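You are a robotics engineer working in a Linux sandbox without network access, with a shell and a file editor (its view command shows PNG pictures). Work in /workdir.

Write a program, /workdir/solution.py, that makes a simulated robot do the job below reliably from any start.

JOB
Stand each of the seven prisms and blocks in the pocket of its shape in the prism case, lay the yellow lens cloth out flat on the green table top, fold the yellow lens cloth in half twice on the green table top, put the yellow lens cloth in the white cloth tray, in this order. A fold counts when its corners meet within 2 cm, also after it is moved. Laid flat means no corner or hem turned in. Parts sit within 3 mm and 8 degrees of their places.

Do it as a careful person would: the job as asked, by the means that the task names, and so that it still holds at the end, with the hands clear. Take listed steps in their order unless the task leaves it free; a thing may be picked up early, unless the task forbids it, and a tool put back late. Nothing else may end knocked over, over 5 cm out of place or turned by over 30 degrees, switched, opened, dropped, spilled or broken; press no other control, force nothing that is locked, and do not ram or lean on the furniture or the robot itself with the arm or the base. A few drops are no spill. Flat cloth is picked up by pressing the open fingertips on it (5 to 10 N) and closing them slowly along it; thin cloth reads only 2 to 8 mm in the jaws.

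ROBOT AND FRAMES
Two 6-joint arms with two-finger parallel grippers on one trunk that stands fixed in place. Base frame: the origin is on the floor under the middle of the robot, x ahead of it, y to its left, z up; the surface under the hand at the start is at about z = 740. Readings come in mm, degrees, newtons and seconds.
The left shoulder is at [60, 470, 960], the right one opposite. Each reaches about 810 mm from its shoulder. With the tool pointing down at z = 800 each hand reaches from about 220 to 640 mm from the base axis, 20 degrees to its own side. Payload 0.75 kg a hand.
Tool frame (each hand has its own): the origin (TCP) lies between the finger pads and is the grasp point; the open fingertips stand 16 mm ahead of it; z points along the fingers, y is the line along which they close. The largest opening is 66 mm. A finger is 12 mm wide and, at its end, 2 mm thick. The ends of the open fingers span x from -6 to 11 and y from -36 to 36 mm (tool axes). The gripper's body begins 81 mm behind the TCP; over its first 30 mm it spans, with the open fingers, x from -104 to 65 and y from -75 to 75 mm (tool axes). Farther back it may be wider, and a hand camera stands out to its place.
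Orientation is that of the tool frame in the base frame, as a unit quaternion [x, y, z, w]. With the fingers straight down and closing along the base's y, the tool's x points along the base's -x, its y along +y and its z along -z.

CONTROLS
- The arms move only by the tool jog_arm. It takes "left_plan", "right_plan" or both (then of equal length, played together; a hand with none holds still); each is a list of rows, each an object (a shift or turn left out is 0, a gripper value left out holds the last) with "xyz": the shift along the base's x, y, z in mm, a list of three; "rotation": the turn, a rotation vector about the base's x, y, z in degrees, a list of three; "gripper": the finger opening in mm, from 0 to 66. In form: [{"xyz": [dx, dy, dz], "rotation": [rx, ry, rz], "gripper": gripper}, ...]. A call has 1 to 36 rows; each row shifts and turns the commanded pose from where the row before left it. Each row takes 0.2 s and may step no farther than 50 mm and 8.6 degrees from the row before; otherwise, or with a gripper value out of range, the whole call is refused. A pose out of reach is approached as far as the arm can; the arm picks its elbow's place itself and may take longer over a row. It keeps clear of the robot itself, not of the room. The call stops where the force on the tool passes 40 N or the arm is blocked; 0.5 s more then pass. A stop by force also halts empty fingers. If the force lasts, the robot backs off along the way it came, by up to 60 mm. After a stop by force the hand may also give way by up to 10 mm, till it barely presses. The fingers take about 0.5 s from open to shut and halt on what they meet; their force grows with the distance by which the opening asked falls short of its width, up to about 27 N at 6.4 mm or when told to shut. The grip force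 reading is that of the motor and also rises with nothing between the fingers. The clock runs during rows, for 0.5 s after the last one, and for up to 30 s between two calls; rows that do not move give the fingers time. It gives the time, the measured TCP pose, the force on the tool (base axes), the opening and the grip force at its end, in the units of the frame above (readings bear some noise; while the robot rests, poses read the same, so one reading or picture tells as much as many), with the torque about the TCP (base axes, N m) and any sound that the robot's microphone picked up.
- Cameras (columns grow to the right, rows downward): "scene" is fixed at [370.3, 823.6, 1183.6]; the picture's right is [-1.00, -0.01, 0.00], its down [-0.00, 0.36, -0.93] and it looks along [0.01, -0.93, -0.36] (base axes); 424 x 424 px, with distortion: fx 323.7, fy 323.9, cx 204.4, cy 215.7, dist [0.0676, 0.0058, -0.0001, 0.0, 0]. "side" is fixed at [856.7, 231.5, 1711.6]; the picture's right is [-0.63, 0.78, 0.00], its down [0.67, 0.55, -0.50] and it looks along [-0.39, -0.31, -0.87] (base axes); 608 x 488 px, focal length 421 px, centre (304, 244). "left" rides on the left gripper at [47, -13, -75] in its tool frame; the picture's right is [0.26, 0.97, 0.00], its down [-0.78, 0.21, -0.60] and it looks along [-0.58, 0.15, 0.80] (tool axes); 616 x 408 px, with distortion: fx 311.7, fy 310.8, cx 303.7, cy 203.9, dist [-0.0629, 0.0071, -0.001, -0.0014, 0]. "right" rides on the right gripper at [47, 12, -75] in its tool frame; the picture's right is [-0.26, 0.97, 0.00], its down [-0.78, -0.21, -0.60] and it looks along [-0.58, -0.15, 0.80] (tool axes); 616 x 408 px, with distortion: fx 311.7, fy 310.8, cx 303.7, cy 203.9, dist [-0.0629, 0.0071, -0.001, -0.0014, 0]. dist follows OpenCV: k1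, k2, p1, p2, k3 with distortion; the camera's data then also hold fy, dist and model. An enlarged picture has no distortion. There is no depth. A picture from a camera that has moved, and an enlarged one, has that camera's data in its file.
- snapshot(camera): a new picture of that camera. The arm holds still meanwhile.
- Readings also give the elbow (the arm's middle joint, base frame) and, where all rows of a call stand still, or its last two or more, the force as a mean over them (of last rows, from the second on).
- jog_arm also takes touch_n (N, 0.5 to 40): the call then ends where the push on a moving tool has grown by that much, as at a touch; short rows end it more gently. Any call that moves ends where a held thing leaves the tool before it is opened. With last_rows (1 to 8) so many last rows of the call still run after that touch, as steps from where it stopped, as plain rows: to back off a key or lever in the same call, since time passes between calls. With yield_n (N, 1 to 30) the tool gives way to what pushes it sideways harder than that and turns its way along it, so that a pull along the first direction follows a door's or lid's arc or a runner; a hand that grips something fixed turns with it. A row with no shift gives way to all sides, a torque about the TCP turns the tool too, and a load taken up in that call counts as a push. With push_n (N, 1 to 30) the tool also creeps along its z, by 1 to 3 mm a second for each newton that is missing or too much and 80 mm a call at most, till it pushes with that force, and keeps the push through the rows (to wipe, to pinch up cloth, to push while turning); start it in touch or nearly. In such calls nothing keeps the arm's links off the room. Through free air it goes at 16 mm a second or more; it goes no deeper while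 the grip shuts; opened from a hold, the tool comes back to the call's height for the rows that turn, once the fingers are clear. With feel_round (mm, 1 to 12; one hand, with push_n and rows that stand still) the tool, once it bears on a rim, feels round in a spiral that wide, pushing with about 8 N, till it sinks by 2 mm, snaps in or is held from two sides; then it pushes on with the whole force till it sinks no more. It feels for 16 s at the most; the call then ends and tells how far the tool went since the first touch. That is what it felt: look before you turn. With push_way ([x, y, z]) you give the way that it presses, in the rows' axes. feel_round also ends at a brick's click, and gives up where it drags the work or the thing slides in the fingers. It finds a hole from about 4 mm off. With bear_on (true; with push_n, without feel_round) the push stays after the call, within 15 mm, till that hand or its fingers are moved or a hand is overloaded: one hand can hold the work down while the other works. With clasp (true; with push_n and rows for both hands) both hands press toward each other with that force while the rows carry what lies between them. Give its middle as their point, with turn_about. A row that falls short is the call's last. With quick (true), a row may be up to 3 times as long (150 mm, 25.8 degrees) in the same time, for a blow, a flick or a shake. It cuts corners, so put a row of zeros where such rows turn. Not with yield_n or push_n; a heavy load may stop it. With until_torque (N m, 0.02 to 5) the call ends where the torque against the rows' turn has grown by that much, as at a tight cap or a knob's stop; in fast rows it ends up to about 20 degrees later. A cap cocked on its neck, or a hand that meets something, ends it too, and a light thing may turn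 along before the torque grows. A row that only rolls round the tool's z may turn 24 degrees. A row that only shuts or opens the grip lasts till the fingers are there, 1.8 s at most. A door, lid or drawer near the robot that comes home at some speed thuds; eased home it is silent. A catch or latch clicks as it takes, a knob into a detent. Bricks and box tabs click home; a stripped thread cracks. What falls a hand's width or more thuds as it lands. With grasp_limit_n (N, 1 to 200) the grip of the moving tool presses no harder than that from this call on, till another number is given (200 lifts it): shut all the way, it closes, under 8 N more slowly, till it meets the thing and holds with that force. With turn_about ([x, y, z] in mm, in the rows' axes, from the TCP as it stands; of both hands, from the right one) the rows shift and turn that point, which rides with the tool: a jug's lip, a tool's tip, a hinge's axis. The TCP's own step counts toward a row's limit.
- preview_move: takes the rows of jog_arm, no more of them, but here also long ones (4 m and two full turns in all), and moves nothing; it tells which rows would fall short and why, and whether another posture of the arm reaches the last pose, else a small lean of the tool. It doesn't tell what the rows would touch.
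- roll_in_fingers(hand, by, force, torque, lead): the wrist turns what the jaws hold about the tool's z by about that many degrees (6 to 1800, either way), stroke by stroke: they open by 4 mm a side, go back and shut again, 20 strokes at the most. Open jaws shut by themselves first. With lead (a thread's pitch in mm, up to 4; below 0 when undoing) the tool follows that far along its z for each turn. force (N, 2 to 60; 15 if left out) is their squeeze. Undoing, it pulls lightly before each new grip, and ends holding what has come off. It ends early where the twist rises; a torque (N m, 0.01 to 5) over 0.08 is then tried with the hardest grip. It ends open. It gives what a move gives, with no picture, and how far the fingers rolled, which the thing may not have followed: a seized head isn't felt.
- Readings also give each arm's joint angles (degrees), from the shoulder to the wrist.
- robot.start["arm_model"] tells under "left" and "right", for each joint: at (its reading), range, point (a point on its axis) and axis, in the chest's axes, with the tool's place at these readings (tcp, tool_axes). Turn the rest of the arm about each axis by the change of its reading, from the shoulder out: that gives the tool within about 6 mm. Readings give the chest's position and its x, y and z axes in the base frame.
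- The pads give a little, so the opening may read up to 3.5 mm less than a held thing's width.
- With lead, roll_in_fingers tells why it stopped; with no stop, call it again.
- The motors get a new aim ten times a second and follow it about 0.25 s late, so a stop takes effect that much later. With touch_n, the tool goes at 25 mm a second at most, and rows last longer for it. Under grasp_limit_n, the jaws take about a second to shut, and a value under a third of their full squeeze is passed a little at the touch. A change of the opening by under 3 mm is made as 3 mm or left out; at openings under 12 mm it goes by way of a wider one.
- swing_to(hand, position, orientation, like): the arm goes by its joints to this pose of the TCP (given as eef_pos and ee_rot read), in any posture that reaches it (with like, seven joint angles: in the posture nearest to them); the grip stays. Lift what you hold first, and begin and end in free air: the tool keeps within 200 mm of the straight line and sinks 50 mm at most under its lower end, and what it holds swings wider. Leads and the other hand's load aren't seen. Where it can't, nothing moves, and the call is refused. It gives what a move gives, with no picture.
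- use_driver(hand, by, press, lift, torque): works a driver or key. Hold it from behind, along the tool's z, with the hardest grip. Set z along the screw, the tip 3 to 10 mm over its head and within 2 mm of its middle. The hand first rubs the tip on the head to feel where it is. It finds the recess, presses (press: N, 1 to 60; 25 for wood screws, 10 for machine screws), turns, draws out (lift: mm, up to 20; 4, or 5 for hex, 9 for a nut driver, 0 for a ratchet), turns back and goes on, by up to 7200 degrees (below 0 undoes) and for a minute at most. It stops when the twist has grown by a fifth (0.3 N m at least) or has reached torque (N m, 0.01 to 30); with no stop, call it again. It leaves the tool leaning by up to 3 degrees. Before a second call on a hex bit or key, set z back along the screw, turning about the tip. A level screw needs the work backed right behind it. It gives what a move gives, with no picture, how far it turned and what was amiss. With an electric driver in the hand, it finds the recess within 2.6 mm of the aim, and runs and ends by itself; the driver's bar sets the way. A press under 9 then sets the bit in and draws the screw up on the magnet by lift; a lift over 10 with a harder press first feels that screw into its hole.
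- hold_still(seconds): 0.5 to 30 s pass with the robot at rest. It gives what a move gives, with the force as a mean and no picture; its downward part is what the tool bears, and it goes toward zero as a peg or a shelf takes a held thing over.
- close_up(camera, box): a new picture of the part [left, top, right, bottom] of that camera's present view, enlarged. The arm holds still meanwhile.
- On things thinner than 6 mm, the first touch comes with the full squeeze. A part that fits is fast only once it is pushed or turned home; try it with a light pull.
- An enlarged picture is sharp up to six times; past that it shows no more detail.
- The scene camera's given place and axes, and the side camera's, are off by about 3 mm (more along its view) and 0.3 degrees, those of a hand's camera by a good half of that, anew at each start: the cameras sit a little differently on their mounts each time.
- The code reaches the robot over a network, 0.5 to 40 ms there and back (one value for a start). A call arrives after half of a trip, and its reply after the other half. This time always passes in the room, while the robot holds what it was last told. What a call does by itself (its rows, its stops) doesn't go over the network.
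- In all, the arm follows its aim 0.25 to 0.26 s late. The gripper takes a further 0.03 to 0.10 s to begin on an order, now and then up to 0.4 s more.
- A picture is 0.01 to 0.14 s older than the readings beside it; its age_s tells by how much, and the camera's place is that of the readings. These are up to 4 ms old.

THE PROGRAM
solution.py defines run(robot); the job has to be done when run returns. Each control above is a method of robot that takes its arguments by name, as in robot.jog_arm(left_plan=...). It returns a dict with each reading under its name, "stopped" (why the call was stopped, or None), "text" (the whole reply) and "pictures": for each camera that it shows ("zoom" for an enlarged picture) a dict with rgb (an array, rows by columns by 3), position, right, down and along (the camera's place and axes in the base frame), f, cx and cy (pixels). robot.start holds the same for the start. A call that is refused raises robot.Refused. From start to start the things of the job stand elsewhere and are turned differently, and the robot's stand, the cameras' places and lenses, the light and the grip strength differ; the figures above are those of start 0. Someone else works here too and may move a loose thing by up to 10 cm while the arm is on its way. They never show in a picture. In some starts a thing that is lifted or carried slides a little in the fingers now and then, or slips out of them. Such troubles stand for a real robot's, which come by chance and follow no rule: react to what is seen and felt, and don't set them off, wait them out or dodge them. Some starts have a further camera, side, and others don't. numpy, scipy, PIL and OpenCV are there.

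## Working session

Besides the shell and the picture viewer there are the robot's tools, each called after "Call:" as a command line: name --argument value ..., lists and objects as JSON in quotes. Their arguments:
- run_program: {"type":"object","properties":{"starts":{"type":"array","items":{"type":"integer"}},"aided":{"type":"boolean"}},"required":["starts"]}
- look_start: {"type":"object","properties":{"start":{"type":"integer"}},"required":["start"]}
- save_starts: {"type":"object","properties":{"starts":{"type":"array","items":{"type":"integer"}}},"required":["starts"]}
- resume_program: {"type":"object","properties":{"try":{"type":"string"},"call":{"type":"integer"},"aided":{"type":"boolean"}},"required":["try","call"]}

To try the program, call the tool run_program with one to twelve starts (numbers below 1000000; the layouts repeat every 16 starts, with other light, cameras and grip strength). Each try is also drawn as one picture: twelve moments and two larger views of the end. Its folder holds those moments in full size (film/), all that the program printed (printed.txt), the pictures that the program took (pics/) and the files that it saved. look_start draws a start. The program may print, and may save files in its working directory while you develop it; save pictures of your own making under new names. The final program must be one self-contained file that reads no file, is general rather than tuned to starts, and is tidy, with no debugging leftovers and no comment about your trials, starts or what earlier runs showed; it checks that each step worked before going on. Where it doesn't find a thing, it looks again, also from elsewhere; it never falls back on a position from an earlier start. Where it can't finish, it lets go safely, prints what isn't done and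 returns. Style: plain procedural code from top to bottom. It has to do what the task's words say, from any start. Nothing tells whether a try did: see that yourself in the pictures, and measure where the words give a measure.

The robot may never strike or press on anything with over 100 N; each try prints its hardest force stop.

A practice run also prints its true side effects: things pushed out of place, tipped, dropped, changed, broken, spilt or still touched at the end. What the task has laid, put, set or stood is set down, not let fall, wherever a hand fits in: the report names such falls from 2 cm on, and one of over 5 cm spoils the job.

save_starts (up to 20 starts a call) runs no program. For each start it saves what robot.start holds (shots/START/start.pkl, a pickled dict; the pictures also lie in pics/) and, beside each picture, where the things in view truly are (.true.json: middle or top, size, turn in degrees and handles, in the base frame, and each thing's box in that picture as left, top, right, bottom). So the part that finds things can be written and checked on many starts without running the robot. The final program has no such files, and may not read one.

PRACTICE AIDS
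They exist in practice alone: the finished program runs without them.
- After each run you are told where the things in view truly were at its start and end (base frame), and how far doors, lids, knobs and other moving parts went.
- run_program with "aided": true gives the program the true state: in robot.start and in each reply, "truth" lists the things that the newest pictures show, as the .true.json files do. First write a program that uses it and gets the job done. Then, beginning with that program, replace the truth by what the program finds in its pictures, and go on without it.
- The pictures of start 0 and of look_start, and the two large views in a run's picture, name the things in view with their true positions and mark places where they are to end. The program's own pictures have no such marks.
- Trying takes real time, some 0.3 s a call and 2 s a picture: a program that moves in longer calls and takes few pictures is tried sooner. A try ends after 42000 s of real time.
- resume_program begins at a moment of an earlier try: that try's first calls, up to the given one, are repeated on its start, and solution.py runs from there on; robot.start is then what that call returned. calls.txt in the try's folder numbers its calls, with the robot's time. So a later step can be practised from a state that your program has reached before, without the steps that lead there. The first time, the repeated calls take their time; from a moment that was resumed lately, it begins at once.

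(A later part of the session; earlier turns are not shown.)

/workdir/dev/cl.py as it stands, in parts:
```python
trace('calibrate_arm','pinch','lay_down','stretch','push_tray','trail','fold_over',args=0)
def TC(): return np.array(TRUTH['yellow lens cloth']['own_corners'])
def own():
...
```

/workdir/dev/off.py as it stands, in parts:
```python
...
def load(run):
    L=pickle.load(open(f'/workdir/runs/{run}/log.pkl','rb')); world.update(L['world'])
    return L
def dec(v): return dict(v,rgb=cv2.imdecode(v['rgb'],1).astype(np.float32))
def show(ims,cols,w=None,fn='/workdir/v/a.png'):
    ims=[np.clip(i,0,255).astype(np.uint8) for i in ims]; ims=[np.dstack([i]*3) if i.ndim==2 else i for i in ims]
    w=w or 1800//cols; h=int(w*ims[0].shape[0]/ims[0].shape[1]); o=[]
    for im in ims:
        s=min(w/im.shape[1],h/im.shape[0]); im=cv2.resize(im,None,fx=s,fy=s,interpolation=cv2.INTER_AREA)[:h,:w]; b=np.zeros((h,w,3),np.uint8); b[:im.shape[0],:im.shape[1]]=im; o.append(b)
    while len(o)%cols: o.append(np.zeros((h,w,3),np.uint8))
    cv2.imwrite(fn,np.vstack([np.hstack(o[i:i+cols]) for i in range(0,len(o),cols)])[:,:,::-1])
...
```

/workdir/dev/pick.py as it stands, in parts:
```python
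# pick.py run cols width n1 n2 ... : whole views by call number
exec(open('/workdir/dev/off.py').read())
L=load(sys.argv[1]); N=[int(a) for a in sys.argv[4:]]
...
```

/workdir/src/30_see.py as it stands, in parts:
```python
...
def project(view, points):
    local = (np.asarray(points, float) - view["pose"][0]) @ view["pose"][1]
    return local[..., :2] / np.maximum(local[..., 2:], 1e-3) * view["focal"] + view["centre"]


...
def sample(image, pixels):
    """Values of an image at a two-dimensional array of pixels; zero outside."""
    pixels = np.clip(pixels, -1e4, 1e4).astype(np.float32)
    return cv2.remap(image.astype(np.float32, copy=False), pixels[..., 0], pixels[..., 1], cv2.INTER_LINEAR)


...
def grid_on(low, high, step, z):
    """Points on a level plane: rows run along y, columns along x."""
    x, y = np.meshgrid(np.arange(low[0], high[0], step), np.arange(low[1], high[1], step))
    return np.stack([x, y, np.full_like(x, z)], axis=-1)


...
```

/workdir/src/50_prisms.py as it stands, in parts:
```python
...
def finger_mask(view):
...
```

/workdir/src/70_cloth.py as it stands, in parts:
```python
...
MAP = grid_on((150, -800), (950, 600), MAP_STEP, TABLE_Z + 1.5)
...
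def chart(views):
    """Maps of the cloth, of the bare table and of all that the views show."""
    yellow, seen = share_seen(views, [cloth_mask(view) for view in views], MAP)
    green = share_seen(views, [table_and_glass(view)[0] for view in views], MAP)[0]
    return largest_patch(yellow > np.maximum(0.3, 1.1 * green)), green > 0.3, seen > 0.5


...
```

Call:
run_program --starts '[32,33,34,35,36,37,38,39,40,41,42,43]' --aided true

```text
start 32: the program ran to its end; ended at 301 s after 146 calls; force stops 0; side effects: optics tray was pushed out of place; lens cloth is still touched; picture: runs/042_start32/film.png
truly, at the start (base frame, mm): prism case middle [592.0, 110.0, 749.0], turned -123.0 degrees; triangular prism middle [319.0, 67.0, 759.0], turned 80.0 degrees; half round block middle [307.0, 275.0, 761.0], turned -98.0 degrees; right angle prism middle [370.0, 285.0, 761.0], turned -80.0 degrees; oblong block middle [303.0, 195.0, 761.0], turned -10.0 degrees; round rod lens middle [398.0, 50.0, 753.0], turned 7.0 degrees; splitter cube middle [365.0, 228.0, 761.0], turned -70.0 degrees; trapezoid prism middle [421.0, 179.0, 755.0], turned -93.0 degrees; yellow lens cloth middle [595.0, -417.0, 765.0], its own corners [[605.0, -320.0, 741.0], [604.0, -425.0, 740.0], [601.0, -554.0, 741.0], [546.0, -415.0, 761.0]], 20% lying open; green table top top [635.0, 150.0, 740.0], turned -90.0 degrees; white cloth tray inside top [376.0, -453.0, 743.0], turned -86.0 degrees; black pad middle [335.0, 200.0, 743.0], turned -90.0 degrees; white cloth tray middle [376.0, -453.0, 752.0], turned -86.0 degrees
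truly, at the end (base frame, mm): prism case middle [592.0, 110.0, 749.0], turned -123.0 degrees; triangular prism middle [319.0, 67.0, 759.0], turned 80.0 degrees; half round block middle [307.0, 275.0, 761.0], turned -98.0 degrees; right angle prism middle [370.0, 285.0, 761.0], turned -80.0 degrees; oblong block middle [303.0, 195.0, 761.0], turned -10.0 degrees; round rod lens middle [398.0, 50.0, 753.0], turned 7.0 degrees; splitter cube middle [365.0, 228.0, 761.0], turned -70.0 degrees; trapezoid prism middle [421.0, 179.0, 755.0], turned -93.0 degrees; yellow lens cloth middle [476.0, -120.0, 942.0], its own corners [[475.0, -105.0, 838.0], [490.0, -170.0, 769.0], [458.0, -109.0, 896.0], [479.0, -75.0, 1055.0]], 16% lying open; green table top top [635.0, 150.0, 740.0], turned -90.0 degrees; white cloth tray inside top [386.0, -504.0, 743.0], turned -84.0 degrees; white cloth tray middle [386.0, -504.0, 752.0], turned -84.0 degrees
EXC oth
    put_down(place)
    ~~~~~~~~^^^^^^^
  File "solution.py", line 1912, in put_down
    swing(hand, low[0]["q"], TABLE_Z + 200.0, 25.0)
                ~~~^^^
IndexError: list index out of range

start 33: the program ran to its end; ended at 760 s after 381 calls; force stops 1, the hardest at 40 N; side effects: none; picture: runs/042_start33/film.png
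truly, at the start (base frame, mm): prism case middle [589.0, 359.0, 749.0], turned -54.0 degrees; triangular prism middle [312.0, 317.0, 761.0], turned -65.0 degrees; half round block middle [307.0, 475.0, 761.0], turned -98.0 degrees; right angle prism middle [387.0, 527.0, 761.0], turned 12.0 degrees; oblong block middle [303.0, 395.0, 761.0], turned -10.0 degrees; round rod lens middle [398.0, 250.0, 755.0], turned 97.0 degrees; splitter cube middle [365.0, 428.0, 761.0], turned -70.0 degrees; trapezoid prism middle [383.0, 337.0, 761.0], turned 130.0 degrees; yellow lens cloth middle [562.0, -253.0, 755.0], its own corners [[566.0, -176.0, 741.0], [595.0, -231.0, 742.0], [619.0, -382.0, 741.0], [512.0, -257.0, 745.0]], 23% lying open; green table top top [635.0, 350.0, 740.0], turned -90.0 degrees; white cloth tray inside top [383.0, -244.0, 743.0], turned -106.0 degrees; white cloth tray middle [383.0, -244.0, 752.0], turned -106.0 degrees; black pad middle [335.0, 400.0, 743.0], turned -90.0 degrees
truly, at the end (base frame, mm): prism case middle [589.0, 359.0, 749.0], turned -54.0 degrees; triangular prism middle [312.0, 317.0, 761.0], turned -65.0 degrees; half round block middle [307.0, 475.0, 761.0], turned -98.0 degrees; right angle prism middle [387.0, 527.0, 761.0], turned 12.0 degrees; oblong block middle [303.0, 395.0, 761.0], turned -10.0 degrees; round rod lens middle [398.0, 250.0, 755.0], turned 97.0 degrees; splitter cube middle [365.0, 428.0, 761.0], turned -70.0 degrees; trapezoid prism middle [383.0, 337.0, 761.0], turned 130.0 degrees; yellow lens cloth middle [464.0, 51.0, 742.0], its own corners [[274.0, -28.0, 743.0], [541.0, -128.0, 741.0], [635.0, 137.0, 741.0], [392.0, 227.0, 741.0]], 93% lying open; green table top top [635.0, 350.0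, 740.0], turned -90.0 degrees; white cloth tray inside top [383.0, -222.0, 743.0], turned -107.0 degrees; white cloth tray middle [383.0, -222.0, 752.0], turned -107.0 degrees; black pad middle [335.0, 400.0, 743.0], turned -90.0 degrees

start 34: the program ran to its end; ended at 555 s after 259 calls; force stops 0; side effects: optics tray was pushed out of place; picture: runs/042_start34/film.png
truly, at the start (base frame, mm): prism case middle [595.0, 148.0, 749.0], turned 59.0 degrees; triangular prism middle [310.0, 96.0, 761.0], turned 166.0 degrees; half round block middle [312.0, 303.0, 761.0], turned 87.0 degrees; right angle prism middle [392.0, 304.0, 761.0], turned 145.0 degrees; oblong block middle [308.0, 196.0, 761.0], turned -10.0 degrees; round rod lens middle [400.0, 104.0, 761.0], turned -106.0 degrees; splitter cube middle [359.0, 234.0, 761.0], turned 96.0 degrees; trapezoid prism middle [388.0, 161.0, 761.0], turned 113.0 degrees; yellow lens cloth middle [555.0, -416.0, 763.0], its own corners [[520.0, -325.0, 741.0], [560.0, -422.0, 740.0], [642.0, -512.0, 741.0], [488.0, -449.0, 762.0]], 21% lying open; green table top top [635.0, 150.0, 740.0], turned -90.0 degrees; white cloth tray inside top [369.0, -392.0, 743.0], turned -79.0 degrees; white cloth tray middle [369.0, -392.0, 752.0], turned -79.0 degrees; black pad middle [340.0, 201.0, 743.0], turned -90.0 degrees
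truly, at the end (base frame, mm): prism case middle [595.0, 148.0, 749.0], turned 59.0 degrees; triangular prism middle [310.0, 96.0, 761.0], turned 166.0 degrees; half round block middle [312.0, 303.0, 761.0], turned 87.0 degrees; right angle prism middle [392.0, 304.0, 761.0], turned 145.0 degrees; oblong block middle [308.0, 196.0, 761.0], turned -10.0 degrees; round rod lens middle [400.0, 104.0, 761.0], turned -106.0 degrees; splitter cube middle [359.0, 234.0, 761.0], turned 96.0 degrees; trapezoid prism middle [388.0, 161.0, 761.0], turned 113.0 degrees; yellow lens cloth middle [489.0, -125.0, 750.0], its own corners [[369.0, -83.0, 741.0], [400.0, -195.0, 754.0], [523.0, -87.0, 744.0], [530.0, -68.0, 741.0]], 36% lying open; green table top top [635.0, 150.0, 740.0], turned -90.0 degrees; white cloth tray inside top [388.0, -485.0, 743.0], turned -79.0 degrees; black pad middle [340.0, 201.0, 743.0], turned -90.0 degrees

start 35: the program ran to its end; ended at 309 s after 157 calls; force stops 0; side effects: optics tray was pushed out of place; picture: runs/042_start35/film.png
truly, at the start (base frame, mm): prism case middle [593.0, 361.0, 749.0], turned 171.0 degrees; triangular prism middle [308.0, 332.0, 761.0], turned -164.0 degrees; half round block middle [307.0, 475.0, 761.0], turned -98.0 degrees; right angle prism middle [384.0, 513.0, 761.0], turned -52.0 degrees; oblong block middle [303.0, 395.0, 761.0], turned -10.0 degrees; round rod lens middle [385.0, 339.0, 761.0], turned 2.0 degrees; splitter cube middle [365.0, 428.0, 761.0], turned -70.0 degrees; trapezoid prism middle [410.0, 398.0, 757.0], turned -96.0 degrees; yellow lens cloth middle [576.0, -271.0, 758.0], its own corners [[520.0, -188.0, 741.0], [578.0, -225.0, 741.0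], [642.0, -384.0, 741.0], [526.0, -318.0, 741.0]], 24% lying open; green table top top [635.0, 350.0, 740.0], turned -90.0 degrees; white cloth tray inside top [384.0, -163.0, 743.0], turned -104.0 degrees; white cloth tray middle [384.0, -163.0, 752.0], turned -104.0 degrees; black pad middle [335.0, 400.0, 743.0], turned -90.0 degrees
truly, at the end (base frame, mm): prism case middle [593.0, 361.0, 749.0], turned 171.0 degrees; triangular prism middle [308.0, 332.0, 761.0], turned -164.0 degrees; half round block middle [307.0, 475.0, 761.0], turned -98.0 degrees; right angle prism middle [384.0, 513.0, 761.0], turned -52.0 degrees; oblong block middle [303.0, 395.0, 761.0], turned -10.0 degrees; round rod lens middle [385.0, 339.0, 761.0], turned 2.0 degrees; splitter cube middle [365.0, 428.0, 761.0], turned -70.0 degrees; trapezoid prism middle [410.0, 398.0, 757.0], turned -96.0 degrees; yellow lens cloth middle [554.0, 54.0, 746.0], its own corners [[393.0, 38.0, 741.0], [558.0, 123.0, 754.0], [636.0, 170.0, 760.0], [440.0, 35.0, 741.0]], 42% lying open; green table top top [635.0, 350.0, 740.0], turned -90.0 degrees; white cloth tray inside top [370.0, -229.0, 743.0], turned -104.0 degrees; white cloth tray middle [370.0, -229.0, 752.0], turned -104.0 degrees; black pad middle [335.0, 400.0, 743.0], turned -90.0 degrees

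start 36: the program ran to its end; ended at 248 s after 132 calls; force stops 0; side effects: none; picture: runs/042_start36/film.png
truly, at the start (base frame, mm): prism case middle [584.0, 200.0, 749.0], turned -50.0 degrees; triangular prism middle [313.0, 132.0, 761.0], turned -165.0 degrees; half round block middle [294.0, 276.0, 761.0], turned -88.0 degrees; right angle prism middle [357.0, 328.0, 761.0], turned -38.0 degrees; oblong block middle [303.0, 211.0, 761.0], turned -8.0 degrees; round rod lens middle [381.0, 122.0, 761.0], turned -80.0 degrees; splitter cube middle [359.0, 240.0, 761.0], turned -60.0 degrees; trapezoid prism middle [370.0, 178.0, 761.0], turned -92.0 degrees; yellow lens cloth middle [596.0, -466.0, 757.0], its own corners [[605.0, -364.0, 743.0], [602.0, -464.0, 741.0], [629.0, -601.0, 741.0], [539.0, -517.0, 753.0]], 22% lying open; green table top top [635.0, 150.0, 740.0], turned -90.0 degrees; white cloth tray inside top [385.0, -420.0, 743.0], turned -83.0 degrees; black pad middle [334.0, 207.0, 743.0], turned -80.0 degrees; white cloth tray middle [385.0, -420.0, 752.0], turned -83.0 degrees
truly, at the end (base frame, mm): prism case middle [584.0, 200.0, 749.0], turned -50.0 degrees; triangular prism middle [313.0, 132.0, 761.0], turned -165.0 degrees; half round block middle [294.0, 276.0, 761.0], turned -88.0 degrees; right angle prism middle [357.0, 328.0, 761.0], turned -38.0 degrees; oblong block middle [303.0, 211.0, 761.0], turned -8.0 degrees; round rod lens middle [381.0, 122.0, 761.0], turned -80.0 degrees; splitter cube middle [359.0, 240.0, 761.0], turned -60.0 degrees; trapezoid prism middle [370.0, 178.0, 761.0], turned -92.0 degrees; yellow lens cloth middle [338.0, -152.0, 745.0], its own corners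 [[254.0, 24.0, 742.0], [446.0, -61.0, 741.0], [287.0, -258.0, 757.0], [242.0, -261.0, 741.0]], 55% lying open; green table top top [635.0, 150.0, 740.0], turned -90.0 degrees; white cloth tray inside top [385.0, -420.0, 743.0], turned -83.0 degrees; black pad middle [334.0, 207.0, 743.0], turned -80.0 degrees

start 37: the program ran to its end; ended at 201 s after 101 calls; force stops 0; side effects: optics tray was pushed out of place; picture: runs/042_start37/film.png
truly, at the start (base frame, mm): prism case middle [575.0, 342.0, 749.0], turned 96.0 degrees; triangular prism middle [302.0, 299.0, 761.0], turned -60.0 degrees; half round block middle [307.0, 475.0, 761.0], turned -98.0 degrees; right angle prism middle [348.0, 543.0, 758.0], turned 105.0 degrees; oblong block middle [300.0, 366.0, 761.0], turned -161.0 degrees; round rod lens middle [375.0, 251.0, 753.0], turned -180.0 degrees; splitter cube middle [413.0, 430.0, 758.0], turned -81.0 degrees; trapezoid prism middle [366.0, 344.0, 761.0], turned -5.0 degrees; yellow lens cloth middle [595.0, -212.0, 760.0], its own corners [[570.0, -127.0, 741.0], [598.0, -208.0, 740.0], [661.0, -331.0, 741.0], [571.0, -242.0, 765.0]], 19% lying open; green table top top [635.0, 350.0, 740.0], turned -90.0 degrees; white cloth tray inside top [394.0, -195.0, 743.0], turned -98.0 degrees; black pad middle [335.0, 400.0, 743.0], turned -90.0 degrees; white cloth tray middle [394.0, -195.0, 752.0], turned -98.0 degrees
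truly, at the end (base frame, mm): prism case middle [575.0, 342.0, 749.0], turned 96.0 degrees; triangular prism middle [302.0, 299.0, 761.0], turned -60.0 degrees; half round block middle [307.0, 475.0, 761.0], turned -98.0 degrees; right angle prism middle [348.0, 543.0, 758.0], turned 105.0 degrees; oblong block middle [300.0, 366.0, 761.0], turned -161.0 degrees; round rod lens middle [375.0, 251.0, 753.0], turned -180.0 degrees; splitter cube middle [413.0, 430.0, 758.0], turned -81.0 degrees; trapezoid prism middle [366.0, 344.0, 761.0], turned -5.0 degrees; yellow lens cloth middle [347.0, -45.0, 744.0], its own corners [[226.0, -173.0, 741.0], [273.0, 117.0, 741.0], [498.0, 4.0, 741.0], [267.0, -134.0, 748.0]], 61% lying open; green table top top [635.0, 350.0, 740.0], turned -90.0 degrees; white cloth tray inside top [376.0, -301.0, 743.0], turned -99.0 degrees; white cloth tray middle [376.0, -301.0, 752.0], turned -99.0 degrees

start 38: the program ran to its end; ended at 606 s after 319 calls; force stops 1, the hardest at 40 N; side effects: none; picture: runs/042_start38/film.png
truly, at the start (base frame, mm): prism case middle [563.0, 422.0, 749.0], turned 102.0 degrees; triangular prism middle [301.0, 303.0, 761.0], turned -25.0 degrees; half round block middle [306.0, 475.0, 761.0], turned -98.0 degrees; right angle prism middle [384.0, 506.0, 761.0], turned -7.0 degrees; oblong block middle [303.0, 395.0, 761.0], turned -10.0 degrees; round rod lens middle [394.0, 251.0, 755.0], turned 120.0 degrees; splitter cube middle [365.0, 428.0, 761.0], turned -70.0 degrees; trapezoid prism middle [387.0, 361.0, 761.0], turned -44.0 degrees; yellow lens cloth middle [612.0, -292.0, 757.0], its own corners [[560.0, -193.0, 741.0], [637.0, -259.0, 741.0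], [694.0, -429.0, 741.0], [574.0, -267.0, 763.0]], 22% lying open; green table top top [635.0, 350.0, 740.0], turned -90.0 degrees; white cloth tray inside top [380.0, -208.0, 743.0], turned -76.0 degrees; white cloth tray middle [380.0, -208.0, 752.0], turned -76.0 degrees; black pad middle [335.0, 400.0, 743.0], turned -90.0 degrees
truly, at the end (base frame, mm): prism case middle [563.0, 422.0, 749.0], turned 102.0 degrees; triangular prism middle [301.0, 303.0, 761.0], turned -25.0 degrees; half round block middle [306.0, 475.0, 761.0], turned -98.0 degrees; right angle prism middle [384.0, 506.0, 761.0], turned -7.0 degrees; oblong block middle [303.0, 395.0, 761.0], turned -10.0 degrees; round rod lens middle [394.0, 251.0, 755.0], turned 120.0 degrees; splitter cube middle [365.0, 428.0, 761.0], turned -70.0 degrees; trapezoid prism middle [387.0, 361.0, 761.0], turned -44.0 degrees; yellow lens cloth middle [482.0, 5.0, 750.0], its own corners [[406.0, 89.0, 741.0], [379.0, -20.0, 756.0], [588.0, 22.0, 741.0], [534.0, 21.0, 743.0]], 34% lying open; green table top top [635.0, 350.0, 740.0], turned -90.0 degrees; white cloth tray inside top [391.0, -253.0, 743.0], turned -77.0 degrees; white cloth tray middle [391.0, -253.0, 752.0], turned -77.0 degrees

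start 39: the program ran to its end; ended at 667 s after 340 calls; force stops 0; side effects: optics tray was pushed out of place; picture: runs/042_start39/film.png
truly, at the start (base frame, mm): prism case middle [563.0, 272.0, 749.0], turned 98.0 degrees; triangular prism middle [318.0, 314.0, 761.0], turned -59.0 degrees; half round block middle [296.0, 469.0, 761.0], turned -92.0 degrees; right angle prism middle [358.0, 486.0, 761.0], turned -74.0 degrees; oblong block middle [300.0, 374.0, 761.0], turned -44.0 degrees; round rod lens middle [384.0, 281.0, 761.0], turned 101.0 degrees; splitter cube middle [359.0, 429.0, 761.0], turned -64.0 degrees; trapezoid prism middle [365.0, 367.0, 761.0], turned -96.0 degrees; yellow lens cloth middle [584.0, -218.0, 763.0], its own corners [[542.0, -127.0, 741.0], [592.0, -215.0, 740.0], [653.0, -335.0, 741.0], [535.0, -246.0, 741.0]], 20% lying open; green table top top [635.0, 350.0, 740.0], turned -90.0 degrees; white cloth tray inside top [376.0, -202.0, 743.0], turned -100.0 degrees; black pad middle [332.0, 398.0, 743.0], turned -84.0 degrees; white cloth tray middle [376.0, -202.0, 752.0], turned -100.0 degrees
truly, at the end (base frame, mm): prism case middle [563.0, 272.0, 749.0], turned 98.0 degrees; triangular prism middle [318.0, 314.0, 761.0], turned -59.0 degrees; half round block middle [296.0, 469.0, 761.0], turned -92.0 degrees; right angle prism middle [358.0, 486.0, 761.0], turned -74.0 degrees; oblong block middle [300.0, 374.0, 761.0], turned -44.0 degrees; round rod lens middle [384.0, 281.0, 761.0], turned 101.0 degrees; splitter cube middle [359.0, 429.0, 761.0], turned -64.0 degrees; trapezoid prism middle [365.0, 367.0, 761.0], turned -96.0 degrees; yellow lens cloth middle [434.0,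 -63.0, 743.0], its own corners [[295.0, 83.0, 747.0], [315.0, -201.0, 757.0], [494.0, -202.0, 747.0], [505.0, 67.0, 755.0]], 79% lying open; green table top top [635.0, 350.0, 740.0], turned -90.0 degrees; white cloth tray inside top [350.0, -370.0, 743.0], turned -99.0 degrees; white cloth tray middle [350.0, -370.0, 752.0], turned -99.0 degrees; black pad middle [332.0, 398.0, 743.0], turned -84.0 degrees

start 40: the program ran to its end; ended at 298 s after 149 calls; force stops 0; side effects: optics tray was pushed out of place; picture: runs/042_start40/film.png
truly, at the start (base frame, mm): prism case middle [551.0, 357.0, 749.0], turned 96.0 degrees; triangular prism middle [317.0, 320.0, 761.0], turned -65.0 degrees; half round block middle [310.0, 477.0, 761.0], turned -98.0 degrees; right angle prism middle [403.0, 532.0, 760.0], turned 130.0 degrees; oblong block middle [307.0, 398.0, 761.0], turned -10.0 degrees; round rod lens middle [372.0, 311.0, 761.0], turned -90.0 degrees; splitter cube middle [373.0, 450.0, 761.0], turned 51.0 degrees; trapezoid prism middle [385.0, 394.0, 761.0], turned -141.0 degrees; yellow lens cloth middle [597.0, -279.0, 757.0], its own corners [[603.0, -200.0, 741.0], [621.0, -272.0, 741.0], [589.0, -413.0, 742.0], [564.0, -297.0, 766.0]], 19% lying open; green table top top [635.0, 350.0, 740.0], turned -90.0 degrees; white cloth tray inside top [393.0, -221.0, 743.0], turned -102.0 degrees; black pad middle [339.0, 403.0, 743.0], turned -90.0 degrees; white cloth tray middle [393.0, -221.0, 752.0], turned -102.0 degrees
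truly, at the end (base frame, mm): prism case middle [551.0, 357.0, 749.0], turned 96.0 degrees; triangular prism middle [317.0, 320.0, 761.0], turned -65.0 degrees; half round block middle [310.0, 477.0, 761.0], turned -98.0 degrees; right angle prism middle [403.0, 532.0, 760.0], turned 130.0 degrees; oblong block middle [307.0, 398.0, 761.0], turned -10.0 degrees; round rod lens middle [372.0, 311.0, 761.0], turned -90.0 degrees; splitter cube middle [373.0, 450.0, 761.0], turned 51.0 degrees; trapezoid prism middle [385.0, 394.0, 761.0], turned -141.0 degrees; yellow lens cloth middle [534.0, 57.0, 750.0], its own corners [[390.0, 16.0, 742.0], [553.0, 76.0, 743.0], [550.0, 99.0, 741.0], [418.0, 30.0, 740.0]], 33% lying open; green table top top [635.0, 350.0, 740.0], turned -90.0 degrees; white cloth tray inside top [373.0, -296.0, 743.0], turned -103.0 degrees; white cloth tray middle [373.0, -296.0, 752.0], turned -103.0 degrees

start 41: the program ran to its end; ended at 316 s after 163 calls; force stops 0; side effects: optics tray was pushed out of place; picture: runs/042_start41/film.png
truly, at the start (base frame, mm): prism case middle [569.0, 392.0, 749.0], turned -59.0 degrees; triangular prism middle [315.0, 281.0, 761.0], turned 114.0 degrees; half round block middle [309.0, 476.0, 761.0], turned -99.0 degrees; right angle prism middle [373.0, 485.0, 761.0], turned -81.0 degrees; oblong block middle [304.0, 396.0, 761.0], turned -11.0 degrees; round rod lens middle [386.0, 278.0, 761.0], turned 14.0 degrees; splitter cube middle [367.0, 428.0, 761.0], turned -71.0 degrees; trapezoid prism middle [366.0, 366.0, 761.0], turned -103.0 degrees; yellow lens cloth middle [656.0, -263.0, 757.0], its own corners [[602.0, -205.0, 741.0], [672.0, -231.0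, 741.0], [726.0, -388.0, 741.0], [670.0, -214.0, 746.0]], 20% lying open; green table top top [635.0, 350.0, 740.0], turned -90.0 degrees; white cloth tray inside top [387.0, -147.0, 743.0], turned -72.0 degrees; white cloth tray middle [387.0, -147.0, 752.0], turned -72.0 degrees; black pad middle [337.0, 400.0, 743.0], turned -91.0 degrees
truly, at the end (base frame, mm): prism case middle [569.0, 392.0, 749.0], turned -59.0 degrees; triangular prism middle [315.0, 281.0, 761.0], turned 114.0 degrees; half round block middle [309.0, 476.0, 761.0], turned -99.0 degrees; right angle prism middle [373.0, 485.0, 761.0], turned -81.0 degrees; oblong block middle [304.0, 396.0, 761.0], turned -11.0 degrees; round rod lens middle [386.0, 278.0, 761.0], turned 14.0 degrees; splitter cube middle [367.0, 428.0, 761.0], turned -71.0 degrees; trapezoid prism middle [366.0, 366.0, 761.0], turned -103.0 degrees; yellow lens cloth middle [335.0, 56.0, 742.0], its own corners [[271.0, -102.0, 741.0], [276.0, 172.0, 751.0], [288.0, 217.0, 741.0], [256.0, -60.0, 741.0]], 51% lying open; green table top top [635.0, 350.0, 740.0], turned -90.0 degrees; white cloth tray inside top [433.0, -285.0, 743.0], turned -72.0 degrees; black pad middle [337.0, 400.0, 743.0], turned -91.0 degrees; white cloth tray middle [433.0, -285.0, 752.0], turned -72.0 degrees

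start 42: the program ran to its end; ended at 640 s after 350 calls; force stops 0; side effects: none; picture: runs/042_start42/film.png
truly, at the start (base frame, mm): prism case middle [564.0, 441.0, 749.0], turned -11.0 degrees; triangular prism middle [309.0, 318.0, 761.0], turned -66.0 degrees; half round block middle [307.0, 475.0, 761.0], turned -99.0 degrees; right angle prism middle [371.0, 484.0, 761.0], turned -81.0 degrees; oblong block middle [302.0, 396.0, 761.0], turned -11.0 degrees; round rod lens middle [354.0, 380.0, 761.0], turned -103.0 degrees; splitter cube middle [364.0, 427.0, 761.0], turned -71.0 degrees; trapezoid prism middle [489.0, 299.0, 755.0], turned -176.0 degrees; yellow lens cloth middle [583.0, -275.0, 758.0], its own corners [[530.0, -202.0, 741.0], [605.0, -255.0, 740.0], [648.0, -397.0, 741.0], [555.0, -252.0, 778.0]], 20% lying open; green table top top [635.0, 350.0, 740.0], turned -90.0 degrees; white cloth tray inside top [370.0, -211.0, 743.0], turned -83.0 degrees; white cloth tray middle [370.0, -211.0, 752.0], turned -83.0 degrees; black pad middle [334.0, 400.0, 743.0], turned -91.0 degrees
truly, at the end (base frame, mm): prism case middle [564.0, 441.0, 749.0], turned -11.0 degrees; triangular prism middle [309.0, 318.0, 761.0], turned -66.0 degrees; half round block middle [307.0, 475.0, 761.0], turned -99.0 degrees; right angle prism middle [371.0, 484.0, 761.0], turned -81.0 degrees; oblong block middle [302.0, 396.0, 761.0], turned -11.0 degrees; round rod lens middle [354.0, 380.0, 761.0], turned -103.0 degrees; splitter cube middle [364.0, 427.0, 761.0], turned -71.0 degrees; trapezoid prism middle [489.0, 299.0, 755.0], turned -176.0 degrees; yellow lens cloth middle [314.0, 69.0, 744.0], its own corners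 [[298.0, -71.0, 760.0], [255.0, -71.0, 741.0], [238.0, 213.0, 743.0], [279.0, 196.0, 748.0]], 46% lying open; green table top top [635.0, 350.0, 740.0], turned -90.0 degrees; white cloth tray inside top [370.0, -211.0, 743.0], turned -83.0 degrees; white cloth tray middle [370.0, -211.0, 752.0], turned -83.0 degrees

start 43: the program ran to its end; ended at 316 s after 172 calls; force stops 0; side effects: optics tray was pushed out of place; picture: runs/042_start43/film.png
truly, at the start (base frame, mm): prism case middle [568.0, 323.0, 749.0], turned -115.0 degrees; triangular prism middle [319.0, 260.0, 757.0], turned 97.0 degrees; half round block middle [307.0, 475.0, 761.0], turned -98.0 degrees; right angle prism middle [367.0, 510.0, 761.0], turned 63.0 degrees; oblong block middle [303.0, 395.0, 761.0], turned -10.0 degrees; round rod lens middle [379.0, 250.0, 753.0], turned 177.0 degrees; splitter cube middle [365.0, 428.0, 761.0], turned -70.0 degrees; trapezoid prism middle [415.0, 336.0, 755.0], turned 85.0 degrees; yellow lens cloth middle [562.0, -284.0, 757.0], its own corners [[526.0, -193.0, 741.0], [595.0, -265.0, 741.0], [653.0, -408.0, 741.0], [544.0, -254.0, 787.0]], 21% lying open; green table top top [635.0, 350.0, 740.0], turned -90.0 degrees; white cloth tray inside top [387.0, -244.0, 743.0], turned -76.0 degrees; white cloth tray middle [387.0, -244.0, 752.0], turned -76.0 degrees; black pad middle [335.0, 400.0, 743.0], turned -90.0 degrees
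truly, at the end (base frame, mm): prism case middle [568.0, 323.0, 749.0], turned -115.0 degrees; triangular prism middle [319.0, 260.0, 757.0], turned 97.0 degrees; half round block middle [307.0, 475.0, 761.0], turned -98.0 degrees; right angle prism middle [367.0, 510.0, 761.0], turned 63.0 degrees; oblong block middle [303.0, 395.0, 761.0], turned -10.0 degrees; round rod lens middle [368.0, 251.0, 753.0], turned -5.0 degrees; splitter cube middle [365.0, 428.0, 761.0], turned -70.0 degrees; trapezoid prism middle [415.0, 336.0, 755.0], turned 85.0 degrees; yellow lens cloth middle [515.0, 17.0, 746.0], its own corners [[618.0, -30.0, 741.0], [467.0, 30.0, 750.0], [583.0, -56.0, 744.0], [591.0, -61.0, 746.0]], 29% lying open; green table top top [635.0, 350.0, 740.0], turned -90.0 degrees; white cloth tray inside top [411.0, -336.0, 743.0], turned -77.0 degrees
```

```bash
cd /workdir; for s in 32 33 34 35 36 37 38 39 40 41 42 43; do echo "== $s: $(grep -c 'CHOSE' runs/042_start$s/out.txt) tries; open: $(grep SEE runs/042_start$s/out.txt | sed -E 's/.*\]\], ([0-9.]+),.*/\1/' | tr '\n' ' ')"; grep -E "RES|NO PLAN|STOPPED|CHOSE None|fold_over" runs/042_start$s/out.txt | cut -c1-150 | awk '/NO PLAN/{n++; next} {print} END{print n" noplan"}'; done
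```

```text
== 32: 4 tries; open: 0.2 0.21 0.34 0.38 
[106 209s] STOPPED jog_arm stopped in row 10 (right hand): the held thing left the tool; the commanded pose is now the measured one
[117 235s] STOPPED jog_arm stopped in row 4 (left hand): the held thing left the tool; the commanded pose is now the measured one
[136 274s] STOPPED jog_arm stopped in row 8 (left hand): the held thing left the tool; the commanded pose is now the measured one
7 noplan
== 33: 14 tries; open: 0.23 0.33 0.78 0.78 0.78 0.43 0.44 0.89 0.41 0.41 0.43 0.42 0.7 0.69 
[66 114s] STOPPED jog_arm stopped in row 8 (left hand): the held thing left the tool; the commanded pose is now the measured one
[89 160s] STOPPED jog_arm stopped in row 9 (left hand): the held thing left the tool; the commanded pose is now the measured one
[90 162s] STOPPED jog_arm stopped in row 4 (left hand): the held thing left the tool; the commanded pose is now the measured one
[124 216s] STOPPED jog_arm stopped in row 9 (left hand): the held thing left the tool; the commanded pose is now the measured one
[125 219s] STOPPED jog_arm stopped in row 3 (left hand): the held thing left the tool; the commanded pose is now the measured one
[175 328s] STOPPED jog_arm stopped in row 5 (right hand): the held thing left the tool; the commanded pose is now the measured one
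[218 420s] STOPPED jog_arm stopped in row 6 (right hand): the held thing left the tool; the commanded pose is now the measured one
[355 700s] STOPPED jog_arm stopped in row 4 (right hand): the force on the tool passed its limit at 40 N (the readings are from after the stop); the c
1 noplan
== 34: 6 tries; open: 0.21 0.42 0.93 0.45 0.51 0.49 0.97 0.47 0.36 
[101 194s] STOPPED jog_arm stopped in row 10 (right hand): the held thing left the tool; the commanded pose is now the measured one
[104 216s] STOPPED jog_arm stopped in row 7 (left hand): the held thing left the tool; the commanded pose is now the measured one
[192 395s] STOPPED jog_arm stopped in row 12 (right hand): the held thing left the tool; the commanded pose is now the measured one
[232 492s] fold_over () -> True open 24.4 24.4
[235 496s] RES fold1 max 288 plan 288 ['1/0: +69 -3 +2', '3/2: -17 -10 -4']
[259 555s] RES turned max 182 plan 182 ['3/2: +13 +15 -3']
3 noplan
== 35: 3 tries; open: 0.24 0.48 0.89 0.99 0.51 0.42 
[75 144s] STOPPED jog_arm stopped in row 4 (right hand): the held thing left the tool; the commanded pose is now the measured one
[76 146s] STOPPED jog_arm stopped in row 5 (right hand): the held thing left the tool; the commanded pose is now the measured one
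[132 248s] fold_over () -> True open 23.9 24.1
[135 251s] RES fold1 max 296 plan 296 ['2/1: +14 +18 -11', '3/0: +22 -24 +0']
[146 279s] STOPPED jog_arm stopped in row 2 (right hand): the held thing left the tool; the commanded pose is now the measured one
[157 308s] RES turned max 277 plan 277 ['3/0: +47 +1 +0']
1 noplan
== 36: 3 tries; open: 0.22 0.46 0.95 0.98 0.55 
[124 238s] fold_over () -> False open 0.0 1.6
[132 248s] RES fold1 max 286 plan 286 ['3/2: -45 -3 -16']
 noplan
== 37: 2 tries; open: 0.19 0.45 0.97 0.61 
[95 195s] fold_over () -> False open 0.0 1.5
[101 201s] RES fold1 max 325 plan 325 ['3/0: +41 +39 +7']
 noplan
== 38: 9 tries; open: 0.22 0.42 0.41 0.7 0.71 0.95 0.65 0.94 0.95 0.98 0.51 0.34 
[74 142s] STOPPED jog_arm stopped in row 7 (right hand): the held thing left the tool; the commanded pose is now the measured one
[91 172s] STOPPED jog_arm stopped in row 9 (left hand): the held thing left the tool; the commanded pose is now the measured one
[123 222s] STOPPED jog_arm stopped in row 10 (right hand): the held thing left the tool; the commanded pose is now the measured one
[250 466s] STOPPED jog_arm stopped in row 5 (right hand): the force on the tool passed its limit at 40 N (the readings are from after the stop); the c
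[251 467s] STOPPED jog_arm stopped in row 5 (left hand): the held thing left the tool; the commanded pose is now the measured one
[262 482s] STOPPED jog_arm stopped in row 11 (left hand): the held thing left the tool; the commanded pose is now the measured one
[291 543s] fold_over () -> True open 24.0 24.6
[294 546s] RES fold1 max 285 plan 285 ['1/0: +21 -6 +3', '3/2: +0 -9 +0']
[319 606s] RES turned max 214 plan 213 ['3/2: -54 -1 +2']
1 noplan
== 39: 14 tries; open: 0.2 0.37 0.32 0.43 0.64 0.36 0.36 0.36 0.39 0.48 0.56 0.56 0.56 0.38 
[114 227s] STOPPED jog_arm stopped in row 6 (left hand): the held thing left the tool; the commanded pose is now the measured one
[160 318s] STOPPED jog_arm stopped in row 10 (right hand): the held thing left the tool; the commanded pose is now the measured one
2 noplan
== 40: 3 tries; open: 0.19 0.36 0.86 0.99 0.5 0.33 
[127 249s] fold_over () -> True open 24.2 24.2
[130 252s] RES fold1 max 296 plan 296 ['2/1: -15 +21 -9', '3/0: +1 +5 -7']
[138 267s] STOPPED jog_arm stopped in row 4 (right hand): the held thing left the tool; the commanded pose is now the measured one
[149 298s] RES turned max 180 plan 180 ['2/1: -3 +23 -2', '3/0: +28 +14 -2']
 noplan
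== 41: 3 tries; open: 0.2 0.37 0.73 0.97 0.52 0.51 
[99 178s] STOPPED jog_arm stopped in row 12 (left hand): the held thing left the tool; the commanded pose is now the measured one
[129 238s] STOPPED jog_arm stopped in row 11 (right hand): the held thing left the tool; the commanded pose is now the measured one
[145 282s] fold_over () -> True open 23.5 24.0
[148 285s] RES fold1 max 323 plan 323 ['2/1: +14 +44 -10', '3/0: -14 +41 -2']
[163 316s] RES turned max 319 plan 319 ['2/1: -4 +46 -10', '3/0: -28 +34 +0']
1 noplan
== 42: 11 tries; open: 0.2 0.37 0.45 0.32 0.32 0.55 0.85 0.95 0.96 0.97 0.96 0.99 0.46 
[84 153s] STOPPED jog_arm stopped in row 9 (left hand): the held thing left the tool; the commanded pose is now the measured one
[101 179s] STOPPED jog_arm stopped in row 2 (left hand): the held thing left the tool; the commanded pose is now the measured one
[182 324s] STOPPED jog_arm stopped in row 11 (left hand): the held thing left the tool; the commanded pose is now the measured one
[247 446s] STOPPED jog_arm stopped in row 9 (left hand): the held thing left the tool; the commanded pose is now the measured one
[248 449s] STOPPED jog_arm stopped in row 4 (left hand): the held thing left the tool; the commanded pose is now the measured one
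[301 543s] STOPPED jog_arm stopped in row 6 (right hand): the held thing left the tool; the commanded pose is now the measured one
[302 545s] STOPPED jog_arm stopped in row 4 (left hand): the held thing left the tool; the commanded pose is now the measured one
[344 627s] STOPPED jog_arm stopped in row 22 (left hand): the held thing left the tool; the commanded pose is now the measured one
[344 633s] fold_over () -> False open 0.0 1.7
[350 640s] RES fold1 max 291 plan 290 ['1/0: -43 -0 -19', '3/2: +41 -17 +5']
 noplan
== 43: 3 tries; open: 0.21 0.6 0.74 0.98 0.51 0.53 0.29 
[74 127s] STOPPED jog_arm stopped in row 10 (right hand): the held thing left the tool; the commanded pose is now the measured one
[100 170s] STOPPED jog_arm stopped in row 8 (right hand): the held thing left the tool; the commanded pose is now the measured one
[101 172s] STOPPED jog_arm stopped in row 5 (right hand): the held thing left the tool; the commanded pose is now the measured one
[128 230s] fold_over () -> True open 24.3 24.3
[131 232s] RES fold1 max 302 plan 302 ['2/1: -18 +28 -7', '3/0: -18 +13 +4']
[139 244s] STOPPED jog_arm stopped in row 12 (left hand): the held thing left the tool; the commanded pose is now the measured one
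[153 274s] RES turned max 319 plan 319 ['2/1: -38 -17 -10', '3/0: -25 -33 +5']
[161 286s] STOPPED jog_arm stopped in row 11 (left hand): the held thing left the tool; the commanded pose is now the measured one
[169 310s] fold_over () -> True open 24.1 24.3
[172 316s] RES fold2 max 163 plan 162 ['2/0: -35 -26 +3', '3/0: -27 -31 +5', '3/2: +8 -5 +2']
 noplan
```

```bash
cd /workdir && for s in 34 35 36 37 38 40 41 42 43; do echo "== $s"; awk '/CHECKPOINT flat/{f=1} /CHECKPOINT fold1/{f=0} f' runs/042_start$s/out.txt | grep -E "PINCH|HELD|SEE|STOP|EARLY" | cut -c1-250 | sed -E 's/\.0//g'; grep -B1 "CHECKPOINT flat" runs/042_start$s/out.txt | head -1 | cut -c1-200; done
```

```text
== 34
[217 459s] PINCH l nip 9 off 0 lean 47 ang 90 k1 d6 z7 used open 00
[217 459s] PINCH r nip 9 off 45 lean 15 ang 90 k2 d3 z12 used open 1.80
[225 474s] PINCH l nip 14 off 0 lean 47 ang 90 k1 d6 z5 used open 1.50
[230 483s]  HELD {'l': ([279, -41, 746], 1.8, [(0, [-57, 7, -5]), (1, [3, 4, -4])]), 'r': ([255, -305, 750], 1.5, [(2, [-5, -11, 13]), (3, [-13, -15, -3])])}
[235 496s] SEE area 0.43 [133. 286. 123. 297.] 9.50 ([[229, -26, 741], [298, -29, 743], [256, -301, 754], [239, -311, 750]], 0.47, 760)
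[210 440s] SEE area 0.92 [289. 280. 283. 291.] 6.55 ([[256, -27, 742], [547, -54, 748], [510, -334, 753], [233, -307, 755]], 0.97, 755.0)
== 35
[125 237s] PINCH l nip 9 off -45 lean 15 ang 90 k1 d3 z0 used open 1.80
[125 237s] PINCH r nip 9 off 30 lean 30 ang 90 k0 d4 z15 used open 1.60
[130 244s]  HELD {'l': ([269, 214, 753], 1.8, [(1, [3, 6, 0]), (2, [12, 32, -4])]), 'r': ([281, -57, 753], 1.6, [(0, [3, -13, 11]), (3, [-19, 11, -12])])}
[135 251s] SEE area 0.48 [133. 267. 152. 306.] 17.69 ([[237, -10, 741], [273, 243, 756], [287, 261, 745], [259, -34, 741]], 0.51, 756)
[118 223s] SEE area 0.94 [290. 291. 286. 281.] 8.72 ([[545, -59, 756], [537, 216, 741], [251, 219, 749], [261, -73, 741]], 0.99, 756.0)
== 36
[123 232s] PINCH l nip 9 off -30 lean 30 ang 90 k1 d13 z12 used open 1.90
[123 232s] PINCH r nip 9 off 45 lean 15 ang 90 k2 d12 z11 used open 1.90
[125 238s]  HELD {'r': ([276, -251, 745], 1.6, [(2, [4, -4, -2]), (3, [-34, -10, -4])])}
[132 248s] SEE area 0.49 [243. 275. 108. 217.] 14.46 ([[254, 24, 742], [446, -61, 741], [287, -258, 757], [242, -261, 741]], 0.55, 770)
[115 208s] SEE area 0.92 [292. 278. 284. 289.] 9.74 ([[245, 29, 742], [538, 29, 753], [545, -251, 752], [262, -257, 741]], 0.98, 753.0)
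== 37
[94 189s] PINCH l nip 9 off -45 lean 15 ang 90 k2 d15 z13 used open 1.70
[94 189s] PINCH r nip 9 off 45 lean 15 ang 90 k3 d14 z10 used open 1.50
[96 195s]  HELD {'r': ([266, -140, 742], 1.5, [(0, [-47, -30, -1]), (3, [9, 9, 12])])}
[101 201s] SEE area 0.57 [187. 285. 136. 279.] 56.50 ([[226, -173, 741], [273, 117, 741], [498, 4, 741], [267, -134, 748]], 0.61, 769)
[86 163s] SEE area 0.92 [289. 282. 287. 293.] 6.07 ([[254, -148, 741], [255, 143, 741], [544, 146, 754], [546, -133, 751]], 0.97, 754.0)
== 38
[284 532s] PINCH l nip 9 off -45 lean 15 ang 90 k1 d5 z0 used open 1.50
[284 532s] PINCH r nip 9 off 45 lean 15 ang 90 k2 d4 z4 used open 1.50
[289 540s]  HELD {'l': ([284, 202, 748], 1.5, [(0, [-18, 12, -0]), (1, [3, 4, -1])]), 'r': ([253, -65, 745], 1.5, [(2, [2, -12, 16]), (3, [-16, -6, 2])])}
[294 546s] SEE area 0.47 [140. 283. 136. 303.] 7.51 ([[265, 215, 748], [286, 209, 751], [238, -60, 744], [238, -69, 744]], 0.51, 757)
[277 513s] SEE area 0.92 [280. 279. 283. 281.] 7.55 ([[266, 211, 749], [551, 172, 741], [520, -109, 745], [233, -70, 741]], 0.98, 750.0)
== 40
[120 237s] PINCH l nip 9 off -45 lean 15 ang 90 k1 d7 z0 used open 1.50
[120 237s] PINCH r nip 9 off 45 lean 15 ang 90 k0 d6 z11 used open 1.50
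[125 245s]  HELD {'l': ([269, 157, 750], 1.5, [(1, [-3, 7, 2]), (2, [-22, 26, -9])]), 'r': ([277, -113, 748], 1.5, [(0, [0, -13, 11]), (3, [-19, 5, -7])])}
[130 252s] SEE area 0.46 [132. 289. 139. 293.] 6.45 ([[256, -112, 748], [262, 163, 750], [247, 184, 741], [257, -107, 741]], 0.5, 756)
[112 222s] SEE area 0.93 [291. 287. 278. 279.] 10.79 ([[535, -120, 752], [531, 155, 741], [246, 171, 741], [248, -115, 741]], 0.99, 752.0)
== 41
[129 238s] STOPPED jog_arm stopped in row 11 (right hand): the held thing left the tool; the commanded pose is now the measured one
[130 253s] PINCH l nip 9 off -45 lean 15 ang 90 k1 d5 z0 new open 00
[130 253s] PINCH r nip 9 off 45 lean 30 ang 90 k0 d5 z0 new open 1.90
[138 266s] PINCH l nip 14 off -45 lean 15 ang 90 k1 d7 z0 new open 1.80
[143 274s]  HELD {'l': ([284, 174, 746], 1.8, [(1, [-2, 2, -1]), (2, [8, 44, -5])]), 'r': ([280, -91, 746], 1.8, [(0, [-2, -16, -3]), (3, [-21, 27, -5])])}
[148 285s] SEE area 0.47 [118. 318. 124. 299.] 275 ([[272, -104, 743], [278, 174, 751], [292, 218, 741], [258, -63, 741]], 0.52, 756)
[121 227s] SEE area 0.92 [284. 278. 281. 281.] 9.91 ([[542, -123, 741], [551, 168, 741], [256, 180, 741], [259, -96, 741]], 0.97, 751.0)
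== 42
[343 627s] PINCH l nip 9 off -45 lean 15 ang 90 k3 d6 z10 used open 1.50
[343 627s] PINCH r nip 9 off 30 lean 30 ang 90 k0 d5 z0 used open 1.70
[344 627s] STOPPED jog_arm stopped in row 22 (left hand): the held thing left the tool; the commanded pose is now the measured one
[345 633s]  HELD {'r': ([292, -55, 748], 1.7, [(0, [3, -5, -4]), (1, [-31, -14, -7])])}
[350 640s] SEE area 0.43 [125. 280. 126. 293.] 8.72 ([[298, -71, 760], [255, -71, 741], [238, 213, 743], [279, 196, 748]], 0.46, 761)
[335 611s] SEE area 0.93 [285. 283. 270. 286.] 10.29 ([[544, -46, 741], [269, -65, 741], [241, 222, 743], [530, 236, 751]], 0.99, 751.0)
== 43
[121 213s] PINCH l nip 9 off -30 lean 15 ang 90 k1 d5 z0 new open 1.70
[121 213s] PINCH r nip 9 off 45 lean 15 ang 90 k0 d5 z7 used open 3.40
[126 220s]  HELD {'l': ([287, 118, 746], 1.7, [(1, [-1, 3, -2]), (2, [-17, 25, 0])]), 'r': ([286, -152, 744], 1.7, [(0, [4, -11, -0]), (3, [-20, 6, 1])])}
[131 232s] SEE area 0.46 [125. 286. 139. 297.] 10.90 ([[284, -159, 741], [287, 115, 752], [269, 143, 745], [266, -146, 745]], 0.51, 755)
[113 199s] SEE area 0.90 [274. 278. 288. 291.] 7.45 ([[558, -167, 748], [554, 125, 741], [267, 123, 748], [267, -156, 745]], 0.98, 749.0)
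```

```bash
cd /workdir && cat > dev/top2.py <<'E'
# top2.py cols width ckpt,ckpt run... : top-down crops of the watch before each checkpoint
exec(open('/workdir/dev/off.py').read())
cols,w,names=int(sys.argv[1]),int(sys.argv[2]),sys.argv[3].split(','); ims=[]; H=int(__import__('os').environ.get('H',200)); st=2*H/w
for run in sys.argv[4:]:
    L=load(run); groups=[]
    for v in L['views']:
        if v['tag']=='watch':
            if groups and v['n']<=groups[-1][-1]['n']+2: groups[-1].append(v)
            else: groups.append([v])
    for nm in names:
        if nm not in L['ckpt']: ims.append(np.zeros((w,w,3),np.uint8)); continue
        g=[g for g in groups if g[-1]['n']<=L['ckpt'][nm][0]][-1]
        vs=[dec(v) for v in g]; cloth=chart(vs)[0]; P=MAP[cloth][:,:2]; c=(P.min(0)+P.max(0))/2
        G=grid_on(c-H,c+H-.01,st,741.5); acc=0; ws=0
        for v in vs[::-1]:
            px=project(v,G); wt=sample(~finger_mask(v),px)[...,None]*(1 if v is vs[-1] else .01); acc=acc+wt*sample(v['rgb'],px); ws=ws+wt
        im=acc/np.maximum(ws,1e-6); m=im.mean(); im=np.ascontiguousarray(((im-m)*1.4+135).clip(0,255).astype(np.uint8).transpose(1,0,2)[::-1,::-1])
        px=lambda p:(int((c[1]+H-p[1])/st),int((c[0]+H-p[0])/st))
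        T=g[-1]['truth'].get('yellow lens cloth')
        if T:
            for k,p in enumerate(T['own_corners']): cv2.circle(im,px(p),2,(255,0,0),-1); cv2.putText(im,str(k),(px(p)[0]+6,px(p)[1]),0,.5,(200,0,0),1)
        cv2.putText(im,'%s %s'%(run[9:],nm),(3,16),0,.5,(0,0,0),1); ims.append(im)
show(ims,cols,w)
E
python3 dev/top2.py 6 290 flat,fold1 042_start{34,35,36,37,38,40,41,42,43}
```

```text
(no output)
```

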